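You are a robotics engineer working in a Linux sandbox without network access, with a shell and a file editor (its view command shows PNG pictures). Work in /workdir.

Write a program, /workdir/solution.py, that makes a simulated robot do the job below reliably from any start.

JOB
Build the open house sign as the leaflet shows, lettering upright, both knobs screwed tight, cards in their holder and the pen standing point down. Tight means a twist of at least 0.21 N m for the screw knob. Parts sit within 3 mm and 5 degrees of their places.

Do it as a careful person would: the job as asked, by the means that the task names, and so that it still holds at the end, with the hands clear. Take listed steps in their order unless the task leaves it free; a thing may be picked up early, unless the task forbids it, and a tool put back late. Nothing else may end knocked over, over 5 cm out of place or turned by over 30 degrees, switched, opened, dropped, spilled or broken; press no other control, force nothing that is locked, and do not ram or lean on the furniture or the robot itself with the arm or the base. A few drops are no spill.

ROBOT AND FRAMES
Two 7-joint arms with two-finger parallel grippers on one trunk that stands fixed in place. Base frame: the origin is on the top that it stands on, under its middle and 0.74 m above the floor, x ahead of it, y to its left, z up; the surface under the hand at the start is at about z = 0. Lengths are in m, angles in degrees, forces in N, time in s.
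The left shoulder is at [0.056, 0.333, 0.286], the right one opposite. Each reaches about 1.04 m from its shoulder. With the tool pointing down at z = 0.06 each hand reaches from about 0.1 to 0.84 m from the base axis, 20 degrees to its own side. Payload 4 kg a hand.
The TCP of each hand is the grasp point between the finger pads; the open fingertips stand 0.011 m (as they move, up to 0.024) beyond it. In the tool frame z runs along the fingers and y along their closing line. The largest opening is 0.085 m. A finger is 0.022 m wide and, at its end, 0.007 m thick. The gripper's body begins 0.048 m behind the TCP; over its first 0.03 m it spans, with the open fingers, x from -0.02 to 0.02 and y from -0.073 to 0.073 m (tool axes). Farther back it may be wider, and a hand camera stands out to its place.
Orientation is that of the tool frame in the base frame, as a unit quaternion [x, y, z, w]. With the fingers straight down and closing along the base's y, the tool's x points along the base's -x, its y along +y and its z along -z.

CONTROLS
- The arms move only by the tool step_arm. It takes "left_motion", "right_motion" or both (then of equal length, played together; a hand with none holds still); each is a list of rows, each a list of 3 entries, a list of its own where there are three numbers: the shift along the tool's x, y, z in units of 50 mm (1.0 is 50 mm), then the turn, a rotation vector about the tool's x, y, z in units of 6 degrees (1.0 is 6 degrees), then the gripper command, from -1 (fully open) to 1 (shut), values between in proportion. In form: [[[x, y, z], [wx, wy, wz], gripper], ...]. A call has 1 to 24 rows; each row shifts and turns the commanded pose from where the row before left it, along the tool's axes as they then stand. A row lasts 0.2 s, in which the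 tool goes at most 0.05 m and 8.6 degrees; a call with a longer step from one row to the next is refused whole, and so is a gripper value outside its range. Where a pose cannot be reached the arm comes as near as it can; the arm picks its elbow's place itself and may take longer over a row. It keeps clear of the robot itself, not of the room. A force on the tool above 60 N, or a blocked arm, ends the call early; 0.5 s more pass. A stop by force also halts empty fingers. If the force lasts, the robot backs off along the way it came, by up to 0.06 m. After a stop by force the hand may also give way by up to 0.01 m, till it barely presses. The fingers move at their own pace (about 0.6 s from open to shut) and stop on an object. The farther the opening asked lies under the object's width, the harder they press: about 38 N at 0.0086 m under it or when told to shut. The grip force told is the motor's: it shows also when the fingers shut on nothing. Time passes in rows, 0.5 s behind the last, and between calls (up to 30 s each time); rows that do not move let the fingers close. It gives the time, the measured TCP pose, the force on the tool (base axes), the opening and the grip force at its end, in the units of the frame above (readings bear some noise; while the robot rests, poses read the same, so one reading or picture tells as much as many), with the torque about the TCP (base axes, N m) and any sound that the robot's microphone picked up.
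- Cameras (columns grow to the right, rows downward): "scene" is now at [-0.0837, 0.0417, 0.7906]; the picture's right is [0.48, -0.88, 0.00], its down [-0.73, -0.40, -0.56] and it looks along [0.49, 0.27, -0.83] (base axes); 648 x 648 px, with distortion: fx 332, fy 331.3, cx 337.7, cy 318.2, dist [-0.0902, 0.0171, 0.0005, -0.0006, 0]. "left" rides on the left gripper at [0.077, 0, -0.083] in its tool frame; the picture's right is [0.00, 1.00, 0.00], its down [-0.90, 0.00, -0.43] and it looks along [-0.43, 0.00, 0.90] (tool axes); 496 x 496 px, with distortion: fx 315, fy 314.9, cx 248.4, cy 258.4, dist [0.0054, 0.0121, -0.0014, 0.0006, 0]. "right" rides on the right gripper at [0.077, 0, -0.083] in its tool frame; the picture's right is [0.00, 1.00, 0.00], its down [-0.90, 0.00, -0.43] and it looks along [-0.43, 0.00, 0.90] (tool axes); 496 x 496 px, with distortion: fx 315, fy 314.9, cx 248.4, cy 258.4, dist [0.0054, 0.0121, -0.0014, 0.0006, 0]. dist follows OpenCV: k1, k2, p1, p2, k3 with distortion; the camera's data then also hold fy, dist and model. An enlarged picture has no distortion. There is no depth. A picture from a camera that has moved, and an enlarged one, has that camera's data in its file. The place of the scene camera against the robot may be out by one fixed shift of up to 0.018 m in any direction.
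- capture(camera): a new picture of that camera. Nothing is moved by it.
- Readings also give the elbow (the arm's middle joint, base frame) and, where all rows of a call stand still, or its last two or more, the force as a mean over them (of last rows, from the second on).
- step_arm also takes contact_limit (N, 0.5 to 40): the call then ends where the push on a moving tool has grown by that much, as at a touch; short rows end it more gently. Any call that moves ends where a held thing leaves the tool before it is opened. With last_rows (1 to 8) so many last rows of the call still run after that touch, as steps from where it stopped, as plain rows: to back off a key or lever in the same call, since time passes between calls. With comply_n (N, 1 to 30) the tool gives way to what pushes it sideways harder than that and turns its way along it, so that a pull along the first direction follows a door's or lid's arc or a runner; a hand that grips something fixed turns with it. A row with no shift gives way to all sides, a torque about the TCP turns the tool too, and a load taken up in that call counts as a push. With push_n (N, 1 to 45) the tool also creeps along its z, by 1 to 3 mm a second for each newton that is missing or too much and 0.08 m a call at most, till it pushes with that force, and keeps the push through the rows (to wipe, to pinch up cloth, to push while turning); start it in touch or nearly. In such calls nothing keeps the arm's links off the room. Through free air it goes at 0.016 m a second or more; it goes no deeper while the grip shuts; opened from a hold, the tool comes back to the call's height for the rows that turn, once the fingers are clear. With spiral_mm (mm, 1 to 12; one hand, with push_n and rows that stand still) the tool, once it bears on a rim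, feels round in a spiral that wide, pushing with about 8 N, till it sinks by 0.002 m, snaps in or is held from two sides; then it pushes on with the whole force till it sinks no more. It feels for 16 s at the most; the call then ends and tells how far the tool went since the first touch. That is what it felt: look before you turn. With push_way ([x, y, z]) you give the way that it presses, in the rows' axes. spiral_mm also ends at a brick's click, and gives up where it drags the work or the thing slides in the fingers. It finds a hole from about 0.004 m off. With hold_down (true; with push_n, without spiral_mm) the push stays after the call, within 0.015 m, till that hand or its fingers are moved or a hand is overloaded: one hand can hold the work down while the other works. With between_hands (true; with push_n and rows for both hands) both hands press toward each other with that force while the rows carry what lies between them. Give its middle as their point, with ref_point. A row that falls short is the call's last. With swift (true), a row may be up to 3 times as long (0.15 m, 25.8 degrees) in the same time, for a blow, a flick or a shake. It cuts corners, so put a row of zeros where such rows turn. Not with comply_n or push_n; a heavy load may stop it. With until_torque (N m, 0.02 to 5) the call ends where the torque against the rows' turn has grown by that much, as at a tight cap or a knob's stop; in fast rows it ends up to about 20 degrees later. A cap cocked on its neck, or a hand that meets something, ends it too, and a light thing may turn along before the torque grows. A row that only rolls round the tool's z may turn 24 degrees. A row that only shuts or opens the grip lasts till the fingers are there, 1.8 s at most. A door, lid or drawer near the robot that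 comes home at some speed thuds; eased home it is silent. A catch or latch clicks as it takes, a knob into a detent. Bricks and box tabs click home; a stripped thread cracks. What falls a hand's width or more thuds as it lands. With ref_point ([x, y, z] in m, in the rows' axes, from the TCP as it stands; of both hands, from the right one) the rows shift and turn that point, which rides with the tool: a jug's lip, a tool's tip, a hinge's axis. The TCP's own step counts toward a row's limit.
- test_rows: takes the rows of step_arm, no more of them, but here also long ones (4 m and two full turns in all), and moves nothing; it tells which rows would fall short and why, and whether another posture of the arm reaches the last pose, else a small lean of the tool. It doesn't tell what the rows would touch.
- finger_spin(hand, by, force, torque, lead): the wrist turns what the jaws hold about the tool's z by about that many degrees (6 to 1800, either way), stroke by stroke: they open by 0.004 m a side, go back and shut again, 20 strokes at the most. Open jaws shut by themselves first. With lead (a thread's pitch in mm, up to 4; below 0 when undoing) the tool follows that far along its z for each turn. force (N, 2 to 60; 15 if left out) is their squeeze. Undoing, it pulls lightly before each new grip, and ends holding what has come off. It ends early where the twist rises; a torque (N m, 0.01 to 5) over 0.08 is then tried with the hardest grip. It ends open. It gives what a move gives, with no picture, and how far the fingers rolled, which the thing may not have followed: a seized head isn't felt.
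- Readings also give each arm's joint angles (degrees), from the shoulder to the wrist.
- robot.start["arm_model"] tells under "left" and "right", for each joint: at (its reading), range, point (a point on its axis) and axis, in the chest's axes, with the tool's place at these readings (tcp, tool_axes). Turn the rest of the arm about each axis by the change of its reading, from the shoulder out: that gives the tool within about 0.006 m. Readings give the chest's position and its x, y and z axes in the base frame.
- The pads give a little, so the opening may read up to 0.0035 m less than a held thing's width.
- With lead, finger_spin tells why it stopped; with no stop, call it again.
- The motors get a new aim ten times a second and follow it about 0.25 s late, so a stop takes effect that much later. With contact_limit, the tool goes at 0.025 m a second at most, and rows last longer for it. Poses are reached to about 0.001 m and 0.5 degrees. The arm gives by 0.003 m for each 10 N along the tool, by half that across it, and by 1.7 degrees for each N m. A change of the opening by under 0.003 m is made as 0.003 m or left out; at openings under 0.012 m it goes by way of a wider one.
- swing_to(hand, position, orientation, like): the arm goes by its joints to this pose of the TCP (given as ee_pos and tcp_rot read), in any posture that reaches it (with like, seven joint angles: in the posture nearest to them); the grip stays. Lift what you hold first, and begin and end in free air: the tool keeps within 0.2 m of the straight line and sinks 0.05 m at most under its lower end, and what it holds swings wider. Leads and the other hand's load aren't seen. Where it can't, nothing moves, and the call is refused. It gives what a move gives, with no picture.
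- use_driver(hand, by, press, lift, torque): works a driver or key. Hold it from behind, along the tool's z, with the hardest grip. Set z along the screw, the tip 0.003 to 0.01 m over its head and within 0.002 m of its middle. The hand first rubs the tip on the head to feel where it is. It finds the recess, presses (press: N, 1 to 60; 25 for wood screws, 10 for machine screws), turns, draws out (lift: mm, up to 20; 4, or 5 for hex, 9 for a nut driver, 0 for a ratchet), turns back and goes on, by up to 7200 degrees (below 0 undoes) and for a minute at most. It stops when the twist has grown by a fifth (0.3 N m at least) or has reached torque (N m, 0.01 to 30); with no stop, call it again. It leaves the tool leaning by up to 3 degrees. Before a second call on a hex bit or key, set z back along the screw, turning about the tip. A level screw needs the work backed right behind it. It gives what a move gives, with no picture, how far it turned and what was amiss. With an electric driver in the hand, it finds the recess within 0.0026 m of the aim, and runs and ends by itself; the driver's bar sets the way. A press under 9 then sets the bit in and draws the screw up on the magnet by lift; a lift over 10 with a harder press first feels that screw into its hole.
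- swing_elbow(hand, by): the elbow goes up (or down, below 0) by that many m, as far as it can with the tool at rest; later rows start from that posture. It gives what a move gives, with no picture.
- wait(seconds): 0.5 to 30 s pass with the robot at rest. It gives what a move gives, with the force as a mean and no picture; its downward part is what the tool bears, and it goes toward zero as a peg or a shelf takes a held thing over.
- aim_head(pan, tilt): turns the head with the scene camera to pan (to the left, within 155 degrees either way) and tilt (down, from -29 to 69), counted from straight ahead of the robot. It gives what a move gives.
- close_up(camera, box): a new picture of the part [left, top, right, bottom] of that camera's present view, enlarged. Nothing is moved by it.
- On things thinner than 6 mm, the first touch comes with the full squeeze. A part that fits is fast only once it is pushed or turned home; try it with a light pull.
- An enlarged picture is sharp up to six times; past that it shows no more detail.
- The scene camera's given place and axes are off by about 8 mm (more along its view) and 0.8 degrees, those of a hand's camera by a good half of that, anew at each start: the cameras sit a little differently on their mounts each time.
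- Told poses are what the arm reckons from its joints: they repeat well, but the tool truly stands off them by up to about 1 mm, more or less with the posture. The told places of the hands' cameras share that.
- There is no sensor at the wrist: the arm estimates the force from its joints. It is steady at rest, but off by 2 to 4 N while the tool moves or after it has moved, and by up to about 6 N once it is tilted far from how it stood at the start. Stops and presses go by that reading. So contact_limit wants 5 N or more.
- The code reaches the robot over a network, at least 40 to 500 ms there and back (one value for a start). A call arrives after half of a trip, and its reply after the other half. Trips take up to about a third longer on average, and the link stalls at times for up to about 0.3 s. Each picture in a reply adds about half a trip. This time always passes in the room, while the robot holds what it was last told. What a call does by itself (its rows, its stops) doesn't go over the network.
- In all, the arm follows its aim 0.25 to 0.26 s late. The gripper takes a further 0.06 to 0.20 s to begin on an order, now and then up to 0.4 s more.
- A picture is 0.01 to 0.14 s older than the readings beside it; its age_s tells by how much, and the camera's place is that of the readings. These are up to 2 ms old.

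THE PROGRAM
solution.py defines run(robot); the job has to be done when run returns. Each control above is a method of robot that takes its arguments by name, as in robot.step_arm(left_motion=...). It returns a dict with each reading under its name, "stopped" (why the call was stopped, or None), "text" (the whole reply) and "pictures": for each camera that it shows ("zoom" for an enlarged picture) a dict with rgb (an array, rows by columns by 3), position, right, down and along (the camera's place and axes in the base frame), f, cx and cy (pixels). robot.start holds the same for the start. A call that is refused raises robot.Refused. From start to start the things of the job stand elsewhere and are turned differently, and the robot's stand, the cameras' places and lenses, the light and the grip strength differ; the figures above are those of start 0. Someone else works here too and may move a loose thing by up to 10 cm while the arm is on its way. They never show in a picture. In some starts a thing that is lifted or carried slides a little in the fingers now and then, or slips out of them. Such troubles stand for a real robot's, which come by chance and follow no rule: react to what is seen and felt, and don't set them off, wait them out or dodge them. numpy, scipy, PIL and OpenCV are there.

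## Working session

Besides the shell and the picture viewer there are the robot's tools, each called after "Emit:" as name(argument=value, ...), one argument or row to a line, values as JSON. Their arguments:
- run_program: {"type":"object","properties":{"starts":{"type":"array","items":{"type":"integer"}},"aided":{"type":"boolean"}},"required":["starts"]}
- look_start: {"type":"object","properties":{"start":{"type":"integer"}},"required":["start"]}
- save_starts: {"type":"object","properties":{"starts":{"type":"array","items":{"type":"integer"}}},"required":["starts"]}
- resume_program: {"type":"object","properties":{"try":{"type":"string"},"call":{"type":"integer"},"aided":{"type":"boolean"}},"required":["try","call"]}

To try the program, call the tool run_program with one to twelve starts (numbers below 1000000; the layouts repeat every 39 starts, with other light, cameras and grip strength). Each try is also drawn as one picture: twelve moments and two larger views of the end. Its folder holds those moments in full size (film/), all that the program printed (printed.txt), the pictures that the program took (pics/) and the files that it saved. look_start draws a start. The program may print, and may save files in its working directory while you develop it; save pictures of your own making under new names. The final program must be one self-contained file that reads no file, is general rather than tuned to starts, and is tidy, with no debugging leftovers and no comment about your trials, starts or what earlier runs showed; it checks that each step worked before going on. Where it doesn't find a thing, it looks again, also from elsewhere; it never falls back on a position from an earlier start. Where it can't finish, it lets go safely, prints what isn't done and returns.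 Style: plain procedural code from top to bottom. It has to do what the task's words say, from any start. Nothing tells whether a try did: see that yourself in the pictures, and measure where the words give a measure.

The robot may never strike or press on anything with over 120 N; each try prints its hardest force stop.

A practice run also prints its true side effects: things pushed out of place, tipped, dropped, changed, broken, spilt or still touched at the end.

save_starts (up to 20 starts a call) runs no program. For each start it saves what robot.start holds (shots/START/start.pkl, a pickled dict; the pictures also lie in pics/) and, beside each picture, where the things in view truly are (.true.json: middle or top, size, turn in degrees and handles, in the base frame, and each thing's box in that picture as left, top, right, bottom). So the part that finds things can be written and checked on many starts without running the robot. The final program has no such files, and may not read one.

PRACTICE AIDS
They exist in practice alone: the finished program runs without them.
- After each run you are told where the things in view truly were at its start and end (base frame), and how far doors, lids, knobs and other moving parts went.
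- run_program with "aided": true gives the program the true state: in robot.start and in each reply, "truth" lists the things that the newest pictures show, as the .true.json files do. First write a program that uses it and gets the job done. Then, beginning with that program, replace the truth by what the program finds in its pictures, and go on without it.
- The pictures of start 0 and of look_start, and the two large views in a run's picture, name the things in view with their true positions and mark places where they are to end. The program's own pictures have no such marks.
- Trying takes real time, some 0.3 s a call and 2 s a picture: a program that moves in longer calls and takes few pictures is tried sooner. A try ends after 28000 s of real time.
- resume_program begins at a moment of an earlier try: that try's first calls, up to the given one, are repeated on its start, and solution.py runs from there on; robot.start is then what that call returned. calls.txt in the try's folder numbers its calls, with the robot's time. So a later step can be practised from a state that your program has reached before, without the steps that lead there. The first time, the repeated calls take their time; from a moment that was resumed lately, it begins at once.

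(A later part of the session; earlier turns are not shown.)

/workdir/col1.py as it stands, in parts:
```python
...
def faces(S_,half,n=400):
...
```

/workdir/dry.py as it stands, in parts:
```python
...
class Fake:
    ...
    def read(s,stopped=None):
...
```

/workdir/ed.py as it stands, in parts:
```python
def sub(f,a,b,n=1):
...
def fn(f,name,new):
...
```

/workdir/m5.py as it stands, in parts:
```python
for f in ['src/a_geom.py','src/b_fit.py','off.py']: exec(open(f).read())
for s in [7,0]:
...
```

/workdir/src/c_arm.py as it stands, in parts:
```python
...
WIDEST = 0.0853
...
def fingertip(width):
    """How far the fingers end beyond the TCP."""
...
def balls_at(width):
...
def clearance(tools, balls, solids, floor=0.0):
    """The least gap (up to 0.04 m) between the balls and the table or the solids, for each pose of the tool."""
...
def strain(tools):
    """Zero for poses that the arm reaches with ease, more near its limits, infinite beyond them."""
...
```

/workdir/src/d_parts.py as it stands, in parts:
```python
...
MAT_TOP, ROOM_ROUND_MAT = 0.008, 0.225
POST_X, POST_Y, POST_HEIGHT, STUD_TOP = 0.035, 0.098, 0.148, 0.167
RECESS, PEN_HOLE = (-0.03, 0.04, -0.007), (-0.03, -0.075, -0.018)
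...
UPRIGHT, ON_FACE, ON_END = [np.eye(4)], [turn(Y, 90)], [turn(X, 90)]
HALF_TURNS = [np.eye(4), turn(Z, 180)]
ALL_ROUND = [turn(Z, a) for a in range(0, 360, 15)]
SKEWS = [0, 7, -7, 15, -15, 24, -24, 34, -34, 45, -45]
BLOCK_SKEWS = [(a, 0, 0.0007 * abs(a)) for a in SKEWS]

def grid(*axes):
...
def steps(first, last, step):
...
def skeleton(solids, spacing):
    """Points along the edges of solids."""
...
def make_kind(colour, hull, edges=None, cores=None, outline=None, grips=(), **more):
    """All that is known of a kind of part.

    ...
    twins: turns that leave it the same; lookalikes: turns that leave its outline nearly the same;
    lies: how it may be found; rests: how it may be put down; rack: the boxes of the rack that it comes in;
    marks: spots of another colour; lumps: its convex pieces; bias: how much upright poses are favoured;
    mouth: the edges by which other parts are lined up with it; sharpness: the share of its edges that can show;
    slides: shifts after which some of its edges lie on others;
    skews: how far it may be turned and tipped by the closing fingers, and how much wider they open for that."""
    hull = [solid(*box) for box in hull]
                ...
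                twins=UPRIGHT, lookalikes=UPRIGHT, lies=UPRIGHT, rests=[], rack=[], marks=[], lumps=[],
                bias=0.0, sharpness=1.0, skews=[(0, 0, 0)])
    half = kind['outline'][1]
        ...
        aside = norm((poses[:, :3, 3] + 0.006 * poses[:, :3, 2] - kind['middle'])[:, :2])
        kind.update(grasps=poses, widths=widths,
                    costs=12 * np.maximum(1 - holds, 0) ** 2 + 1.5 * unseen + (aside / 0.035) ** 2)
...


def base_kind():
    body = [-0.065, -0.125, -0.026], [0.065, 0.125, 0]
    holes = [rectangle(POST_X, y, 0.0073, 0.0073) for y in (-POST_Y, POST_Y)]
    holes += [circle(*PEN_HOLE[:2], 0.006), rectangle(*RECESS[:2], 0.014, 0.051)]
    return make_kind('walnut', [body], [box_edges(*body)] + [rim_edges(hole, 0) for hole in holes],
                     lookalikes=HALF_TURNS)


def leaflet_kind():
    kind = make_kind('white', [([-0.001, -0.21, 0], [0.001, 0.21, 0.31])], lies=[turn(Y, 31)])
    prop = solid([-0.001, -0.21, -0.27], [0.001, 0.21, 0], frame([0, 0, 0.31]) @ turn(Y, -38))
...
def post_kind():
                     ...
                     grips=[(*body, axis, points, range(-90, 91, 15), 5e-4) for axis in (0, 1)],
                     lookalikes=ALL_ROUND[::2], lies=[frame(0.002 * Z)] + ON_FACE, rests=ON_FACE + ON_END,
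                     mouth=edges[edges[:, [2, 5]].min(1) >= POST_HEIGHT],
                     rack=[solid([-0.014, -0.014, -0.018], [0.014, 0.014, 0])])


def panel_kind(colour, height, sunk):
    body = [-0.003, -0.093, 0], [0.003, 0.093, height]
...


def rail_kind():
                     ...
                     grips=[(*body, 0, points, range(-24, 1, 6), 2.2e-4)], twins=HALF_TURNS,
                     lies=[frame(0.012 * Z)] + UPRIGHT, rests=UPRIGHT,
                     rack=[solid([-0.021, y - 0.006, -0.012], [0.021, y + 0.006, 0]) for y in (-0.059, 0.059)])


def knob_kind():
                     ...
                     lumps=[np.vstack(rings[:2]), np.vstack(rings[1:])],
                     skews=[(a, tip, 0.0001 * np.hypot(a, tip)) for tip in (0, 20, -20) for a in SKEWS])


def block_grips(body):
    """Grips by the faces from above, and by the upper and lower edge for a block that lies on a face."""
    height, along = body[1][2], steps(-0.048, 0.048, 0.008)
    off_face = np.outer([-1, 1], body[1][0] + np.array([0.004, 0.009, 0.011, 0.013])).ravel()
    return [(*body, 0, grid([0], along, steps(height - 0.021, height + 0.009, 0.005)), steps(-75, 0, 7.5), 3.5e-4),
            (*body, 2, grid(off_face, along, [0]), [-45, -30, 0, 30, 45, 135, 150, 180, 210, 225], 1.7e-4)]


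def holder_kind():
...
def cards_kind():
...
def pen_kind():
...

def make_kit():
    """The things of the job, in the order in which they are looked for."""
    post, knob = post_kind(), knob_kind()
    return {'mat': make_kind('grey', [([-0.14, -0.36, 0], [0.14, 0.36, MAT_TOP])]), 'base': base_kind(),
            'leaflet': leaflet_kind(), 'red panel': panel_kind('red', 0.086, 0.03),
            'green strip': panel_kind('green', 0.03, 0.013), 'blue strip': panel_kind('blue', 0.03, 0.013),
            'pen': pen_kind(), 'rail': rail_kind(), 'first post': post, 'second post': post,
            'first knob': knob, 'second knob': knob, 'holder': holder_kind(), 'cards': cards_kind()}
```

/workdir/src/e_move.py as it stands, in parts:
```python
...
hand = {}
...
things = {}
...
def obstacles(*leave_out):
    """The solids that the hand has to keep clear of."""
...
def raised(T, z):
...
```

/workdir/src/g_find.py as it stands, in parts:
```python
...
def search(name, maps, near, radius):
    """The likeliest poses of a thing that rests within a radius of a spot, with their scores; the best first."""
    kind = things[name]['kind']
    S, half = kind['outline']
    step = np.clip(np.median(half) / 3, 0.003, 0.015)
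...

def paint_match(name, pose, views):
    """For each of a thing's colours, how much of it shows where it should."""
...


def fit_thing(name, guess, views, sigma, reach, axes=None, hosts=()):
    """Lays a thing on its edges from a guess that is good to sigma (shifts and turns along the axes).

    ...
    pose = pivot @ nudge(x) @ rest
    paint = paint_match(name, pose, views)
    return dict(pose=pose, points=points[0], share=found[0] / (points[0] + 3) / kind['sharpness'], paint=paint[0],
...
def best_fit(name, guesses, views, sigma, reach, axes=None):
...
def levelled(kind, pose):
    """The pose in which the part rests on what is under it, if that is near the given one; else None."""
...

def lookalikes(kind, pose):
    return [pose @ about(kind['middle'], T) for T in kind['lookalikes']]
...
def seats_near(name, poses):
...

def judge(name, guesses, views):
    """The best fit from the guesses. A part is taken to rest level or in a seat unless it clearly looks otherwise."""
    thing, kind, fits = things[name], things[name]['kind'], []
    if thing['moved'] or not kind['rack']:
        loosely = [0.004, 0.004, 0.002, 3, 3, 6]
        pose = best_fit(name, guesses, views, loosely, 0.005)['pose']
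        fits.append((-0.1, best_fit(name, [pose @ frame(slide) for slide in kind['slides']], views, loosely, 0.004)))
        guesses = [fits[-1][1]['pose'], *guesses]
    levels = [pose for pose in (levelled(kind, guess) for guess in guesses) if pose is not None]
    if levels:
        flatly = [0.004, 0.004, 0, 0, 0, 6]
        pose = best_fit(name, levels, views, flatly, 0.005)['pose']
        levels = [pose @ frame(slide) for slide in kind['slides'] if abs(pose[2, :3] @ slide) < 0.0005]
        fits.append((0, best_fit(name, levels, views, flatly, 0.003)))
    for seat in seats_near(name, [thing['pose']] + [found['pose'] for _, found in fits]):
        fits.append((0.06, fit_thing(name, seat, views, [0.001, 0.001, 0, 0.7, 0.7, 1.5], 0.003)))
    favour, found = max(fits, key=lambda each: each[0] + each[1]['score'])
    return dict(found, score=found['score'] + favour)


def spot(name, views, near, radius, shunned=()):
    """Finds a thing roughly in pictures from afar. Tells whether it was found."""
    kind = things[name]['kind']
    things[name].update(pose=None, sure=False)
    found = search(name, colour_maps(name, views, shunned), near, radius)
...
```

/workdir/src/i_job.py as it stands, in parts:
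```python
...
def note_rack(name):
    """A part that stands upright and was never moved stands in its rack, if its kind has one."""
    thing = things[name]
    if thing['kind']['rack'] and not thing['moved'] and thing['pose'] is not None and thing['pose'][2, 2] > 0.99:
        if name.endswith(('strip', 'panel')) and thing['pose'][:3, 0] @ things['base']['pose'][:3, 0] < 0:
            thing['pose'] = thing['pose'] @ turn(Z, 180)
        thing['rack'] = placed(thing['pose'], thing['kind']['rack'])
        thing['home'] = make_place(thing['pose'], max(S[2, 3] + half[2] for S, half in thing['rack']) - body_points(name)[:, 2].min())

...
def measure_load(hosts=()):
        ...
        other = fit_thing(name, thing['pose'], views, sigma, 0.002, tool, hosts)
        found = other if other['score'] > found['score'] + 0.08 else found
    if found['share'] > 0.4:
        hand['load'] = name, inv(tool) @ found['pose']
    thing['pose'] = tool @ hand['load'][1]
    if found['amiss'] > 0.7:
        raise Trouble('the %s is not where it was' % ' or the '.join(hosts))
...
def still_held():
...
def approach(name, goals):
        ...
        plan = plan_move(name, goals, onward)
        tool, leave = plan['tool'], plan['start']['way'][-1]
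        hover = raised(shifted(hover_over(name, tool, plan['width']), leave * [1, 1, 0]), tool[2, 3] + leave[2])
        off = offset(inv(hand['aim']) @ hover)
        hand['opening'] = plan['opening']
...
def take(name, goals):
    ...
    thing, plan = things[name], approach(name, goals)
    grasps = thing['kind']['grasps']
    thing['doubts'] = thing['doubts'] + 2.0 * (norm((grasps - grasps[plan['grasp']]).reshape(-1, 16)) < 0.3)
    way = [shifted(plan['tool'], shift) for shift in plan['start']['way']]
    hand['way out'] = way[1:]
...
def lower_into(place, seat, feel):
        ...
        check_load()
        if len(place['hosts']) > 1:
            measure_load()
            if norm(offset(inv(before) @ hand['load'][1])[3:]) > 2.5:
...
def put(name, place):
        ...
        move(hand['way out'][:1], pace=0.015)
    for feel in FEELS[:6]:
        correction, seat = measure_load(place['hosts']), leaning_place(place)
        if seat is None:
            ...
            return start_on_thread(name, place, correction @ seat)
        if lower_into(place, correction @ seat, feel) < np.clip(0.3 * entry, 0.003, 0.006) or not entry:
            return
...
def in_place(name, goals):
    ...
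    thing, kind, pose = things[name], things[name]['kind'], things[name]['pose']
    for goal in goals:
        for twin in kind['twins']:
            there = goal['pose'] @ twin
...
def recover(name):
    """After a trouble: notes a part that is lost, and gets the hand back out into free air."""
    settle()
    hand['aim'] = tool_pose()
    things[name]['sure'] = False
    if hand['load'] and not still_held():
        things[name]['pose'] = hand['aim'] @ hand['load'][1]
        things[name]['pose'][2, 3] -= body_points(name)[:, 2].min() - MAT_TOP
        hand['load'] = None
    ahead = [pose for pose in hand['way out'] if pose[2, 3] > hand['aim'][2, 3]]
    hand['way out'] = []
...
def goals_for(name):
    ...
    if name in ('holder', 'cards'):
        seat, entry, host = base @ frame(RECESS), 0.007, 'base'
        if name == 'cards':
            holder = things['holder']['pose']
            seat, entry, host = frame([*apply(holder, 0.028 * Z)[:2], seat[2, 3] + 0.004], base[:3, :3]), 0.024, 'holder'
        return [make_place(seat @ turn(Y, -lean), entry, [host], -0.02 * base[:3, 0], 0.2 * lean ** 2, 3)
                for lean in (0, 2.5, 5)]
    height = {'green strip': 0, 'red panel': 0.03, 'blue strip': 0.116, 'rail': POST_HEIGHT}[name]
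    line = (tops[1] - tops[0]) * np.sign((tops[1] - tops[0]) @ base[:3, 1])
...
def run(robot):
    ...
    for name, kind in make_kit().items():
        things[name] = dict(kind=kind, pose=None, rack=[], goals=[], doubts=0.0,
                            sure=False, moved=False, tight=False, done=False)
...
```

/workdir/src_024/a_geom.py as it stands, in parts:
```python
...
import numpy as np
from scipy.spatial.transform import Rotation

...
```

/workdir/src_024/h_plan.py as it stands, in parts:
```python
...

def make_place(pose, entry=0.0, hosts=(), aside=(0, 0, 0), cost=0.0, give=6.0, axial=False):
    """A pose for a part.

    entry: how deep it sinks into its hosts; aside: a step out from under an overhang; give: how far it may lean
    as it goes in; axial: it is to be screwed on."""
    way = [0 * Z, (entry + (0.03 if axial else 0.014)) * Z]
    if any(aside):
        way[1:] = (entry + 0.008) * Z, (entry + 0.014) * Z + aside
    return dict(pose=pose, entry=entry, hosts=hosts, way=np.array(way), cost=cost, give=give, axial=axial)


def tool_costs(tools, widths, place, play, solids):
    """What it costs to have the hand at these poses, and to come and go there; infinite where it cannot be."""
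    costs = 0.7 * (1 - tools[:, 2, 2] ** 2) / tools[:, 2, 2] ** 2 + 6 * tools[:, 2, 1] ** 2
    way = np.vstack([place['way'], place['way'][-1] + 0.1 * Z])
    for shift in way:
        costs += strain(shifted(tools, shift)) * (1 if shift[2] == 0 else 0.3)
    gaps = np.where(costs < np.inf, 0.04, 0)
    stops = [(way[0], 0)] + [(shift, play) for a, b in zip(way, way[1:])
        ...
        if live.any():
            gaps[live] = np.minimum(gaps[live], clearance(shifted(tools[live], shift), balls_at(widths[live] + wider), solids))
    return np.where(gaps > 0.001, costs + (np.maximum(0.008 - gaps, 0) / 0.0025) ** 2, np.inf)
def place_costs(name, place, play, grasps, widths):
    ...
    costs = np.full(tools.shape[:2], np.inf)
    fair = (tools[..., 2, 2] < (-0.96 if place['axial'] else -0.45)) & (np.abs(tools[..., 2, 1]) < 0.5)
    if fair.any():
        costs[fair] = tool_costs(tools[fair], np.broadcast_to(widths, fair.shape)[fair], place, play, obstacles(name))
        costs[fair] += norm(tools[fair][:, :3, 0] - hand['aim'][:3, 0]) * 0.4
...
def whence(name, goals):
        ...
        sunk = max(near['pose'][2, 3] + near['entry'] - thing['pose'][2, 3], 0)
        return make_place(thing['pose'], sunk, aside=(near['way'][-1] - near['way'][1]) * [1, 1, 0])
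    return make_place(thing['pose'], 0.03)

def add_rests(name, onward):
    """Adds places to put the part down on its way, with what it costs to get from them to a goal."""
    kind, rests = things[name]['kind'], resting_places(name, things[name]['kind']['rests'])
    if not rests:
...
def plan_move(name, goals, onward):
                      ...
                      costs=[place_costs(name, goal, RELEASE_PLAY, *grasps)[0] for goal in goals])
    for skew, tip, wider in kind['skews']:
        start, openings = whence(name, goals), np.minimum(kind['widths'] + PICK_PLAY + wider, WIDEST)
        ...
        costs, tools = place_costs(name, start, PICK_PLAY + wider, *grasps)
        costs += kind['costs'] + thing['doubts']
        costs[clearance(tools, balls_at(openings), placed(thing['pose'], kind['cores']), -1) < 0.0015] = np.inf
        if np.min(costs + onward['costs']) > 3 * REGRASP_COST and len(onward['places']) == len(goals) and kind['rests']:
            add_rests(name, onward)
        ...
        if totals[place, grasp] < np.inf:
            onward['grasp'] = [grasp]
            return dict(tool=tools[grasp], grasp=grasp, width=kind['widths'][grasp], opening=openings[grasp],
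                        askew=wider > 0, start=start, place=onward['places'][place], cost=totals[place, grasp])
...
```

View /workdir/a.png

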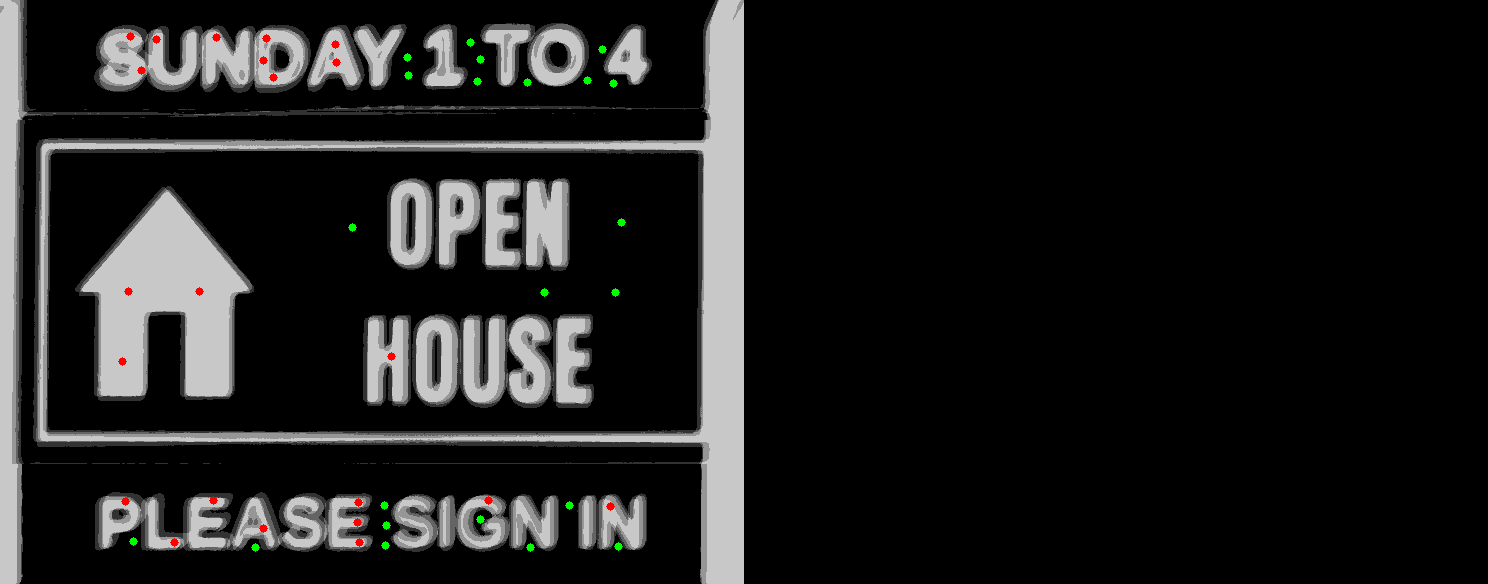

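```bash
cd /workdir
for r in 0 41 55 64 67 72; do echo "# $r"; awk '/=== bring holder/{f=1} /=== bring pen/{f=0} f' runs/024_start$r/log.txt | grep -E "plan|lowered|in place" | awk '{k=$3 $4; if (k!=p || $3!="plan") print; p=k}' | sed 's/  */ /g' | cut -d' ' -f3- | cut -c1-125 | tail -7; done
```

```text
# 0
lowered short 0.5 feel [0. 0. 0.] off [0.74 0. ] (0.382 0.243 0.075 lean 30 cam 60) F [0.0, -1.8, 0.2]
plan holder cost 12.7 tool (0.397 0.270 0.106 lean 45 cam -121) grasp [ 0. 48. 37.] to [0.215, 0.429, 0.027] t0 0.2s
lowered short 0.2 feel [0. 0. 0.] off [0.64 0.23] (0.215 0.478 0.064 lean 45 cam 90) F [0.0, 0.0, 1.7]
in place holder [ 0.4 -0.4 0. -0.7 -0. -0.1]
plan cards cost 11.0 tool (0.367 0.073 0.063 lean 45 cam -50) grasp [ 0. -16. 55.] to [0.215, 0.429, 0.031] t5 0.1s
lowered short 0.7 feel [0. 0. 0.] off [-0.01 -0.36] (0.210 0.413 0.086 lean 46 cam 85) F [1.0, 0.3, 0.0]
in place cards [ -0.9 0.5 0. 0.1 -0.1 179.7]
# 41
lowered short 0.7 feel [0. 0. 0.] off [ 0.08 -0.16] (0.264 0.430 0.063 lean 30 cam 89) F [-0.3, -1.6, 1.7]
in place holder [ -0.1 0.3 0. 0. -0.5 -179.9]
plan cards cost 26.8 tool (0.539 0.111 0.025 lean 45 cam -99) grasp [-18. 48. 25.5] to [0.414, 0.187, 0.052] t90 8.6s
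lowered short 0.6 feel [0. 0. 0.] off [ 0.31 -0.11] (0.445 0.186 0.102 lean 42 cam -60) F [-2.6, -0.6, 0.9]
plan cards cost 5.0 tool (0.463 0.212 0.092 lean 37 cam -150) grasp [ 0. 40. 55.] to [0.266, 0.38, 0.031] t0 0.2s
lowered short 0.2 feel [0. 0. 0.] off [-0.29 -0.74] (0.265 0.419 0.086 lean 52 cam 91) F [-1.5, -0.3, -0.7]
in place cards [ 0.1 -0.1 0. -0.2 0. -0.1]
# 55
plan holder cost 9.6 tool (0.190 0.064 0.036 lean 49 cam -92) grasp [ 0. 48. 37.] to [0.265, 0.481, 0.027] t2 0.1s
lowered short 0.5 feel [0. 0. 0.] off [ 0.06 -0.49] (0.263 0.527 0.062 lean 43 cam 88) F [-1.6, -1.0, 2.6]
in place holder [-1.1 -0.5 0. -0.7 -0.1 0.5]
plan cards cost 4.3 tool (0.355 0.074 0.063 lean 45 cam -119) grasp [ 0. 48. 55.] to [0.264, 0.481, 0.031] t0 0.3s
lowered short 0.4 feel [0. 0. 0.] off [-0.11 0.42] (0.264 0.531 0.085 lean 52 cam 89) F [-1.6, -2.3, 1.3]
in place cards [-1. 0.1 0. 0.2 -0. -0.6]
# 64
plan holder cost 11.8 tool (0.217 0.103 0.045 lean 30 cam -54) grasp [ 0. 48. 37.] to [0.215, 0.43, 0.027] t2 0.1s
lowered short 1.0 feel [0. 0. 0.] off [-0.1 0.04] (0.213 0.480 0.066 lean 30 cam 89) F [-0.7, 2.2, 1.6]
in place holder [ -0.3 0.2 0. -0.1 -0.8 179.9]
plan cards cost 5.7 tool (0.277 -0.027 0.053 lean 54 cam -123) grasp [ 0. 48. 55.] to [0.215, 0.429, 0.031] t0 0.2s
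lowered short 1.2 feel [0. 0. 0.] off [ 0.06 -0.33] (0.215 0.477 0.085 lean 46 cam 91) F [-1.3, 3.3, 2.0]
in place cards [-0.1 0.4 0. 0.1 -0. 0.1]
# 67
lowered short 7.8 feel [0. 0. 0.] off [-0.1 0.04] (0.213 0.429 0.071 lean 38 cam 89) F [-0.2, 0.2, 1.7]
lowered short 7.9 feel [1.2 0. 0. ] off [0.26 0.46] (0.213 0.430 0.071 lean 38 cam 89) F [0.4, 0.4, 1.0]
lowered short 0.6 feel [-1.2 -0. -0. ] off [ 0.33 -0.78] (0.213 0.428 0.064 lean 38 cam 88) F [0.0, 0.3, 1.2]
in place holder [ -0.1 0.5 0. -0. 0.1 -179.7]
plan cards cost 4.1 tool (0.445 0.127 0.063 lean 45 cam 75) grasp [ 0. 48. 55.] to [0.214, 0.381, 0.031] t0 0.4s
lowered short 0.8 feel [0. 0. 0.] off [0.08 0.55] (0.215 0.430 0.086 lean 45 cam 90) F [1.1, 1.1, 2.2]
in place cards [ 0. 0.1 0. 0. 0.5 179.7]
# 72
lowered short 0.9 feel [0. 0. 0.] off [0.14 0.3 ] (0.263 0.527 0.065 lean 45 cam 87) F [-0.8, 0.2, 2.1]
in place holder [ -0.7 -0.1 0. 0.1 0.2 -179.3]
plan cards cost 28.0 tool (0.315 0.039 0.027 lean 30 cam 8) grasp [20. 40. 25.5] to [0.413, 0.303, 0.052] t90 7.6s
lowered short 0.8 feel [0. 0. 0.] off [-0.01 0.28] (0.452 0.281 0.053 lean 45 cam -30) F [-0.7, 0.1, 1.2]
plan cards cost 4.9 tool (0.450 0.316 0.100 lean 38 cam -120) grasp [ 0. 48. 55.] to [0.264, 0.48, 0.031] t0 0.2s
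lowered short 0.5 feel [0. 0. 0.] off [-0.48 -0.41] (0.264 0.527 0.086 lean 52 cam 90) F [0.8, 0.7, 3.5]
in place cards [ 0. -0. 0. 0.2 0. 0.2]
```

```bash
cd /workdir && cat ed.py && cat > /tmp/e.py <<'E'
exec(open('/workdir/ed.py').read())
D,G,H,I,A='src/d_parts.py','src/g_find.py','src/h_plan.py','src/i_job.py','src/a_geom.py'
# ---- geometry
fn(A,'hidden','''def crossings(starts, ways, S, half):
    """Where lines enter and leave a solid, in lengths of their ways."""
    o, d = (starts - S[:3, 3]) @ S[:3, :3], ways @ S[:3, :3] + 1e-12
    t0, t1 = (-half - o) / d, (half - o) / d
    return np.minimum(t0, t1).max(1), np.maximum(t0, t1).min(1)


def hidden(eye, points, solids, margin=0.0):
    """Which points lie behind one of the solids, seen from the eye."""
    out = np.zeros(len(points), bool)
    for S, half in solids:
        near, far = crossings(eye, points - eye, S, half + margin)
        out |= (near < far) & (near < 1) & (near > 0)
    return out


def heights(spots, solids):
    """How high the solids, or else the table, reach over spots (x, y)."""
    z = np.zeros(len(spots))
    for S, half in solids:
        bottom, top = crossings(np.c_[spots, 0 * z], Z, S, half)
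        z = np.maximum(z, top * (bottom < top))
    return z
''')
sub(A,'from scipy.spatial','from scipy.optimize import linprog\nfrom scipy.spatial')
# ---- parts
sub(D,"BLOCK_SKEWS = [(a, 0, 0.0007 * abs(a)) for a in SKEWS]","BLOCK_SKEWS = [(a, 0, 0.0007 * abs(a), 0.035 - 0.0005 * abs(a) if a else 1) for a in SKEWS]")
sub(D,"skews=[(a, tip, 0.0001 * np.hypot(a, tip)) for","skews=[(a, tip, 0.0001 * np.hypot(a, tip), 1) for")
sub(D,"bias=0.0, sharpness=1.0, skews=[(0, 0, 0)])","stands=UPRIGHT, bare=[], bias=0.0, sharpness=1.0, skews=[(0, 0, 0, 1)])")
sub(D,"kind.update(grasps=poses, widths=widths,","kind.update(grasps=poses, widths=widths, asides=aside,")
sub(D,'''rack: the boxes of the rack that it comes in;
    marks: spots of another colour; lumps:''','''rack: the boxes of the rack that it comes in;
    stands: how it may be put in that rack; bare: spots between its letters that would be on letters upside down;
    marks: spots of another colour; lumps:''')
sub(D,'''skews: how far it may be turned and tipped by the closing fingers, and how much wider they open for that."""''',
 '''skews: how far closing fingers may turn and tip it, how much wider they open for that, how far off its middle."""''')
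fn(D,'base_kind','''def base_kind():
    body = [-0.065, -0.125, -0.026], [0.065, 0.125, 0]
    holes = [rectangle(POST_X, y, 0.0073, 0.0073) for y in (-POST_Y, POST_Y)]
    holes += [circle(*PEN_HOLE[:2], 0.006), rectangle(*RECESS[:2], 0.014, 0.051)]
    (near, right), _, (far, left), _ = holes[-1]
    cores = [(body[0], [0.065, 0.125, RECESS[2]]), (body[0], [near, 0.125, 0]), (body[0], [0.065, right, 0]),
             ([far, -0.125, -0.026], body[1]), ([-0.065, left, -0.026], body[1])]
    return make_kind('walnut', [body], [box_edges(*body)] + [rim_edges(hole, 0) for hole in holes], cores,
                     lookalikes=HALF_TURNS)
''')
sub(D,"lies=[frame(0.002 * Z)] + ON_FACE, rests=ON_FACE + ON_END,","lies=[frame(0.002 * Z)] + ON_FACE, rests=ON_FACE,")
sub(D,"mouth=edges[edges[:, [2, 5]].min(1) >= POST_HEIGHT],","stands=ALL_ROUND[::6], mouth=edges[edges[:, [2, 5]].min(1) >= POST_HEIGHT],")
fn(D,'panel_kind','''def panel_kind(colour, height, sunk, bare):
    """A panel goes in by its faces. One that has fallen flat is taken by its edges and stood on end in its rack."""
    body = [-0.003, -0.093, 0], [0.003, 0.093, height]
    points = grid([0], steps(-0.024, 0.024, 0.006), height + steps(-0.006, 0.015, 0.003))
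    along, steep = steps(-0.072, 0.072, 0.024), np.array([-54, -45, -36, 0, 36, 45, 54])
    grips = [(*body, 0, points, range(-24, 25, 3), 4e-4),
             (*body, 0, grid([0], along, height + np.array([0.002, 0.008, 0.011])), steep, 3e-4),
             (*body, 0, grid([0], along, [-0.002, -0.008, -0.011]), 180 + steep, 3e-4)]
    if height < WIDEST:
        corners = grid([-0.011, 0.011], [0], [fingertip(height)])
        grips.append((*body, 2, grid([-0.001, 0.001], along, [0]), [*steep, *180 + steep], 1.6e-5, corners))
    on_end = [frame([0, y, 0.093]) @ turn(X, tip) @ facing @ frame(-height / 2 * Z)
              for y in (-0.05, 0, 0.05) for tip in (90, -90) for facing in HALF_TURNS]
    front = np.c_[np.full(len(bare), -0.003), np.array(bare) / 1000]
    return make_kind(colour, [body], grips=grips, lies=UPRIGHT + ON_FACE + ON_END, stands=UPRIGHT + on_end,
                     rests=[turn(Y, 90), turn(Y, -90)], lookalikes=[turn(Y, a) for a in (0, -25, 25, -50, 50)],
                     bare=np.vstack([front, front * [-1, -1, 1]]), rack=[solid([-0.011, -0.1, 0], [0.011, 0.1, sunk])])
''')
sub(D,"lies=[frame(0.012 * Z)] + UPRIGHT, rests=UPRIGHT,","lies=[frame(0.012 * Z)] + UPRIGHT, rests=UPRIGHT, lookalikes=[np.eye(4), turn(Y, 90)],")
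fn(D,'block_grips','''def block_grips(body):
    """Grips by the faces from above or below, and by the upper and lower edge for a block that lies on a face."""
    height, along = body[1][2], steps(-0.048, 0.048, 0.008)
    off_face = np.outer([-1, 1], body[1][0] + np.array([0.004, 0.009, 0.011, 0.013])).ravel()
    return [(*body, 0, grid([0], along, steps(height - 0.021, height + 0.009, 0.005)), steps(-75, 0, 7.5), 3.5e-4),
            (*body, 0, grid([0], along[::2], [-0.003, 0.005]), [-150, -135, -120], 3.5e-4),
            (*body, 2, grid(off_face, along, [0]), [-45, -30, 0, 30, 45, 135, 150, 180, 210, 225], 1.7e-4)]
''')
fn(D,'make_kit','''def make_kit():
    """The things of the job, in the order in which they are looked for."""
    post, knob = post_kind(), knob_kind()
    red = panel_kind('red', 0.086, 0.03, [(-62, 60), (-61, 43), (-43, 43), (5, 59)])
    green = panel_kind('green', 0.03, 0.013, [(-49, 20), (-40, 9), (-4, 15), (-3, 10), (-3, 20), (29, 9), (60, 11)])
    blue = panel_kind('blue', 0.03, 0.013, [(-58, 18), (-54, 10), (-39, 10), (-27, 15), (-24, 20), (-9, 11), (-9, 16)])
    return {'mat': make_kind('grey', [([-0.14, -0.36, 0], [0.14, 0.36, MAT_TOP])]), 'base': base_kind(),
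            'leaflet': leaflet_kind(), 'red panel': red, 'green strip': green, 'blue strip': blue,
            'pen': pen_kind(), 'rail': rail_kind(), 'first post': post, 'second post': post,
            'first knob': knob, 'second knob': knob, 'holder': holder_kind(), 'cards': cards_kind()}
''')
# ---- finding
fn(G,'paint_match','''def paint_match(name, pose, views, colour, points):
    """How much of a colour shows at points of a thing."""
    values = [[0.0]]
    for view in views:
        M = into_camera(view) @ pose
        uv = project(view, apply(M, points))
        seen = ((pick(view['open'], uv) > 0) & ~hidden(inv(M)[:3, 3], points, [things[name]['kind']['outline']], -0.0004)
                & ~hidden(np.zeros(3), apply(M, points), screens(view, name), -0.0004))
        values.append(pick(likeness(view, colour), uv[seen]))
    return np.concatenate(values).mean()


def right_way_up(name, pose, views):
    """Of the four ways in which a panel fills its outline, the one that fits its lettering and its last pose best."""
    kind = things[name]['kind']
    poses = [pose @ about(kind['middle'], turn(X, tip) @ facing) for tip in (0, 180) for facing in HALF_TURNS]
    return max(poses, key=lambda each: paint_match(name, each, views, kind['colour'], kind['bare'])
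               + 0.04 * np.vdot(each[:3, :3], things[name]['pose'][:3, :3]))
''')
sub(G,"paint = paint_match(name, pose, views)","paint = [paint_match(name, pose, views, *each) for each in kind['paint']]")
sub(G,'''def lookalikes(kind, pose):''','''def propped(name, level):
    """How a level part would lie on what is under it; None if that changes nothing or is too steep."""
    S, half = things[name]['kind']['outline']
    box = level @ S
    upward = np.abs(box[2, :3]) > 0.9
    arms = grid(*([0] if up else steps(0.001 - h, h - 0.001, 0.003) for up, h in zip(upward, half))) @ box[:2, :3].T
    under = heights(box[:2, 3] + arms, racks() + cores(name))
    lowest = box[2, 3] - half @ upward
    if np.ptp(under) == 0 and under[0] < lowest + 0.001:
        return None
    z, *slope = linprog(X, -np.c_[np.ones(len(arms)), arms], -under, bounds=(None, None)).x
    normal = np.r_[np.negative(slope), 1]
    tip = turn(unit(np.cross(Z, normal)), angle(Z, normal))
    return shifted(about([*box[:2, 3], lowest], tip) @ level, (z - lowest) * Z) if norm(slope) < 1.5 else None


def lookalikes(kind, pose):''')
fn(G,'judge','''def judge(name, guesses, views):
    """The best fit from the guesses. A part is taken to lie at rest or in a seat unless it clearly looks otherwise."""
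    thing, kind, fits = things[name], things[name]['kind'], []
    loose = thing['moved'] or not kind['rack']
    if loose:
        loosely = [0.004, 0.004, 0.002, 3, 3, 6]
        pose = best_fit(name, guesses, views, loosely, 0.005)['pose']
        fits.append((-0.1, best_fit(name, [pose @ frame(slide) for slide in kind['slides']], views, loosely, 0.004)))
        guesses = [fits[-1][1]['pose'], *guesses]
    levels = [pose for pose in (levelled(kind, guess) for guess in guesses) if pose is not None]
    if levels:
        flatly = [0.004, 0.004, 0, 0, 0, 6]
        pose = best_fit(name, levels, views, flatly, 0.005)['pose']
        levels = [pose @ frame(slide) for slide in kind['slides'] if abs(pose[2, :3] @ slide) < 0.0005]
        fits.append((0, best_fit(name, levels, views, flatly, 0.003)))
        props = [pose for pose in (propped(name, level) for level in levels) if pose is not None]
        if props and loose and not kind['lumps']:
            fits.append((-0.04, best_fit(name, props, views, [0.003, 0.003, 0.001, 1.5, 1.5, 4], 0.004)))
    for seat in seats_near(name, [thing['pose']] + [found['pose'] for _, found in fits]):
        fits.append((0.06, fit_thing(name, seat, views, [0.001, 0.001, 0, 0.7, 0.7, 1.5], 0.003)))
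    favour, found = max(fits, key=lambda each: each[0] + each[1]['score'])
    pose = right_way_up(name, found['pose'], views) if len(kind['bare']) else found['pose']
    return dict(found, pose=pose, score=found['score'] + favour)
''')
F='src/f_see.py'
fn(F,'screens','''def cores(*leave_out):
    return [each for thing in known(*leave_out) for each in placed(thing['pose'], thing['kind']['cores'])]


def screens(view, *leave_out):
    """What may hide a thing, as solids in the camera's frame."""
    return placed(into_camera(view), racks() + cores('mat', *leave_out))
''')
# ---- planning
fn(H,'make_place','''def make_place(pose, entry=0.0, hosts=(), aside=(0, 0, 0), cost=0.0, give=6.0, axial=False):
    """A pose for a part.

    entry: how deep it sinks into its hosts; aside: a step out from under an overhang; give: how far it may lean
    as it goes in; axial: it is to be screwed on."""
    way = [0 * Z, (entry + (0.03 if axial else 0.014)) * Z]
    if any(aside):
        way[1:] = (entry + 0.008) * Z, (entry + 0.014) * Z + aside
    return dict(pose=pose, entry=entry, hosts=hosts, way=np.array(way), cost=cost, give=give, axial=axial, go=shifted)


def backed_off(tools, shift):
    """Poses of the tool moved by a shift whose rise is slanted so that it runs along the pads."""
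    along = Z - tools[..., 2, 1:2] * tools[..., :3, 1]
    tools = tools.copy()
    tools[..., :3, 3] += shift + shift[2] * (along / along[..., 2:] - Z)
    return tools
''')
sub(H,"costs += strain(shifted(tools, shift))","costs += strain(place['go'](tools, shift))")
sub(H,"            gaps[live] = np.minimum(gaps[live], clearance(shifted(tools[live], shift), balls_at(widths[live] + wider), solids))",
"            there = place['go'](tools[live], shift)\n            gaps[live] = np.minimum(gaps[live], clearance(there, balls_at(widths[live] + wider), solids))")
sub(H,"(np.abs(tools[..., 2, 1]) < 0.5)","(np.abs(tools[..., 2, 1]) < (0.5 if len(twins) > 2 else 0.8))")
sub(H,"        costs[fair] = tool_costs(tools[fair], np.broadcast_to(widths, fair.shape)[fair], place, play, obstacles(name))",
"        widths = np.broadcast_to(widths, fair.shape)[fair]\n        costs[fair] = tool_costs(tools[fair], widths, place, play, obstacles(name))")
sub(H,"        return make_place(thing['pose'], sunk, aside=(near['way'][-1] - near['way'][1]) * [1, 1, 0])\n    return make_place(thing['pose'], 0.03)",
"        return dict(make_place(thing['pose'], sunk, aside=(near['way'][-1] - near['way'][1]) * [1, 1, 0]), go=backed_off)\n    return dict(make_place(thing['pose'], 0.03), go=backed_off)")
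sub(H,"kind, rests = things[name]['kind'], resting_places(name, things[name]['kind']['rests'])","kind = things[name]['kind']\n    rests = things[name]['homes'] + resting_places(name, kind['rests'])")
sub(H,"for skew, tip, wider in kind['skews']:","for skew, tip, wider, farthest in kind['skews']:")
sub(H,"costs += kind['costs'] + thing['doubts']","costs += np.where(kind['asides'] < farthest, kind['costs'] + thing['doubts'], np.inf)")
sub(H," and len(onward['places']) == len(goals) and kind['rests']:"," and len(onward['places']) == len(goals):")
sub(H,"onward['grasp'] = [grasp]\n","onward['grasp'] = thing['grasp'] = [grasp]\n")
sub(H,"return dict(tool=tools[grasp], grasp=grasp, width","return dict(tool=tools[grasp], width")
# ---- job
sub(I,"        thing['home'] = make_place(thing['pose'], max(S[2, 3] + half[2] for S, half in thing['rack']) - body_points(name)[:, 2].min())",
"        sunk = max(S[2, 3] + half[2] for S, half in thing['rack']) - body_points(name)[:, 2].min()\n        thing['homes'] = [make_place(thing['pose'] @ stand, sunk, give=3) for stand in thing['kind']['stands']]")
sub(I,"if name.endswith(('strip', 'panel')) and","if len(thing['kind']['bare']) and")
sub(I,"""        found = other if other['score'] > found['score'] + 0.08 else found
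    if found['share'] > 0.4:""","""        found = other if other['score'] > found['score'] + 0.08 else found
    slides = [found['pose'] @ frame(slide) for slide in thing['kind']['slides'] if 0 < norm(slide) < 0.013]
    other = fit_thing(name, best_fit(name, slides, views, sigma, 0.002, tool)['pose'], views, sigma, 0.002, tool, hosts)
    found = other if other['score'] > found['score'] + 0.04 else found
    if found['share'] > 0.4:""")
sub(I,"""        tool, leave = plan['tool'], plan['start']['way'][-1]
        hover = raised(shifted(hover_over(name, tool, plan['width']), leave * [1, 1, 0]), tool[2, 3] + leave[2])
""","""        clear = backed_off(plan['tool'], plan['start']['way'][-1])
        hover = backed_off(clear, max(hover_over(name, clear, plan['width'])[2, 3] - clear[2, 3], 0) * Z)
""")
sub(I,"""    grasps = thing['kind']['grasps']
    thing['doubts'] = thing['doubts'] + 2.0 * (norm((grasps - grasps[plan['grasp']]).reshape(-1, 16)) < 0.3)
    way = [shifted(plan['tool'], shift)""","""    way = [backed_off(plan['tool'], shift)""")
sub(I,"""    things[name]['sure'] = False
    if hand['load'] and not still_held():
        things[name]['pose'] = hand['aim'] @ hand['load'][1]
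        things[name]['pose'][2, 3] -= body_points(name)[:, 2].min() - MAT_TOP
        hand['load'] = None
""","""    thing, grasps = things[name], things[name]['kind']['grasps']
    if hand['load'] and not still_held():
        thing['pose'] = hand['aim'] @ hand['load'][1]
        thing['pose'][2, 3] -= body_points(name)[:, 2].min() - MAT_TOP
        hand['load'] = None
    elif thing['grasp']:
        thing['doubts'] += 3.0 * (norm((grasps - grasps[thing['grasp']]).reshape(-1, 16)) < 0.3)
    thing.update(sure=False, grasp=[])
""")
sub(I,'"""After a trouble: notes a part that is lost, and gets','"""After a trouble: notes a part that is lost or a grasp that failed, and gets')
sub(I,"rack=[], goals=[], doubts=0.0,","rack=[], homes=[], goals=[], grasp=[], doubts=0.0,")
sub(I,"""    thing = things[name]
    place = place_for_load([thing['home']]) if 'home' in thing else None
    place = place or place_for_load(resting_places(name, thing['kind']['rests']))
""","""    thing = things[name]
    place = place_for_load(thing['homes']) or place_for_load(resting_places(name, thing['kind']['rests']))
""")
sub(I,"        if len(place['hosts']) > 1:\n","        if len(place['hosts']) > 1 or place['hosts'] and norm((seat - holding_at(seat))[:2, 3]) > 0.025:\n")
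sub(I,"""    for feel in FEELS[:6]:
        correction, seat""","""    for feel, share in zip(FEELS, steps(0.3, 0.6, 0.06)):
        correction, seat""")
sub(I,"np.clip(0.3 * entry, 0.003, 0.006)","np.clip(share * entry, 0.0022, 0.006)")
sub(I,"""        seat, entry, host = base @ frame(RECESS), 0.007, 'base'
        if name == 'cards':
            holder = things['holder']['pose']
            seat, entry, host = frame([*apply(holder, 0.028 * Z)[:2], seat[2, 3] + 0.004], base[:3, :3]), 0.024, 'holder'
        return [make_place(seat @ turn(Y, -lean), entry, [host], -0.02 * base[:3, 0], 0.2 * lean ** 2, 3)
                for lean in (0, 2.5, 5)]
""","""        seat, aside = base @ frame(RECESS), -0.02 * base[:3, 0]
        if name == 'holder':
            leaning = seat @ frame([0.0005, 0, 0.0018]) @ turn(Y, -8)
            return [make_place(pose, 0.007, ['base'], aside, cost, 3) for pose, cost in ((seat, 0), (leaning, 0.5))]
        seat = frame([*apply(things['holder']['pose'], 0.028 * Z)[:2], seat[2, 3] + 0.004], base[:3, :3])
        return [make_place(seat @ turn(Y, -lean), 0.024, ['holder'], aside, 0.2 * lean ** 2, 3) for lean in (0, 2.5, 5)]
""")
sub(I,"""    for goal in goals:
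        for twin in kind['twins']:""","""    for goal in (goal for goal in goals if not goal['cost']):
        for twin in kind['twins']:""")
E
python /tmp/e.py && ./build.sh dev.py && python lint.py | tail -20
```

```text
def sub(f,a,b,n=1):
    p='/workdir/src/'+f+'.py' if '/' not in f and '.' not in f else f
    s=open(p).read()
    assert s.count(a)>=1,('missing',f,a[:60])
    assert n!=1 or s.count(a)==1,('ambiguous',f,a[:60])
    open(p,'w').write(s.replace(a,b))
def fn(f,name,new):
    import re
    p='/workdir/src/'+f+'.py'; s=open(p).read()
    m=re.search(r'^def '+name+r'\(.*?(?=^\S|\Z)',s[s.index('def '+name+'('):],re.S|re.M) 
    i=s.index('\ndef '+name+'(')+1
    m=re.search(r'\n\n\n(?=\S)|\n\Z',s[i:])
    open(p,'w').write(s[:i]+new.strip('\n')+s[i+m.start():])Traceback (most recent call last):
  File "/tmp/e.py", line 4, in <module>
    fn(A,'hidden','''def crossings(starts, ways, S, half):
    ~~^^^^^^^^^^^^^^^^^^^^^^^^^^^^^^^^^^^^^^^^^^^^^^^^^^^^
        """Where lines enter and leave a solid, in lengths of their ways."""
        ^^^^^^^^^^^^^^^^^^^^^^^^^^^^^^^^^^^^^^^^^^^^^^^^^^^^^^^^^^^^^^^^^^^^
    ...<20 lines>...
        return z
        ^^^^^^^^
    ''')
    ^^^^
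  File "<string>", line 9, in fn
FileNotFoundError: [Errno 2] No such file or directory: '/workdir/src/src/a_geom.py.py'
```

```bash
cd /workdir && sed -i "s#D,G,H,I,A=.*#D,G,H,I,A='d_parts','g_find','h_plan','i_job','a_geom'#; s#F='src/f_see.py'#F='f_see'#" /tmp/e.py && python /tmp/e.py && cat > /tmp/e2.py <<'E'
exec(open('/workdir/ed.py').read())
H,I='h_plan','i_job'
s=open('/workdir/src/h_plan.py').read()
open('/workdir/src/h_plan.py','w').write(s+'''

def plan_drag(name):
    """Chooses where to press on a part with shut fingers, and how to shift it so that it has more room."""
    pose, (S, half) = things[name]['pose'], things[name]['kind']['outline']
    skin = apply(pose, skeleton([(S, half)], 0.008))
    skin = np.c_[skin[:, :2], np.maximum(skin[:, 2], MAT_TOP + 0.003), 0 * skin[:, 2] + 0.0001]
    middle, solids = (pose @ S)[:2, 3], obstacles(name)
    beside = [each for each in solids if heights(middle[None], [each])[0] != heights(middle[None], solids)[0] > 0
              or not heights(middle[None], [each])[0]]
    return skin, beside
''')
E
./build.sh dev.py && python lint.py | tail -20
```

```text
unused globals {'hand_balls'}
long lines [240, 258, 426, 1060, 1078, 1160, 1316, 1361, 1488, 1792, 1821, 1970] total 1974
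```

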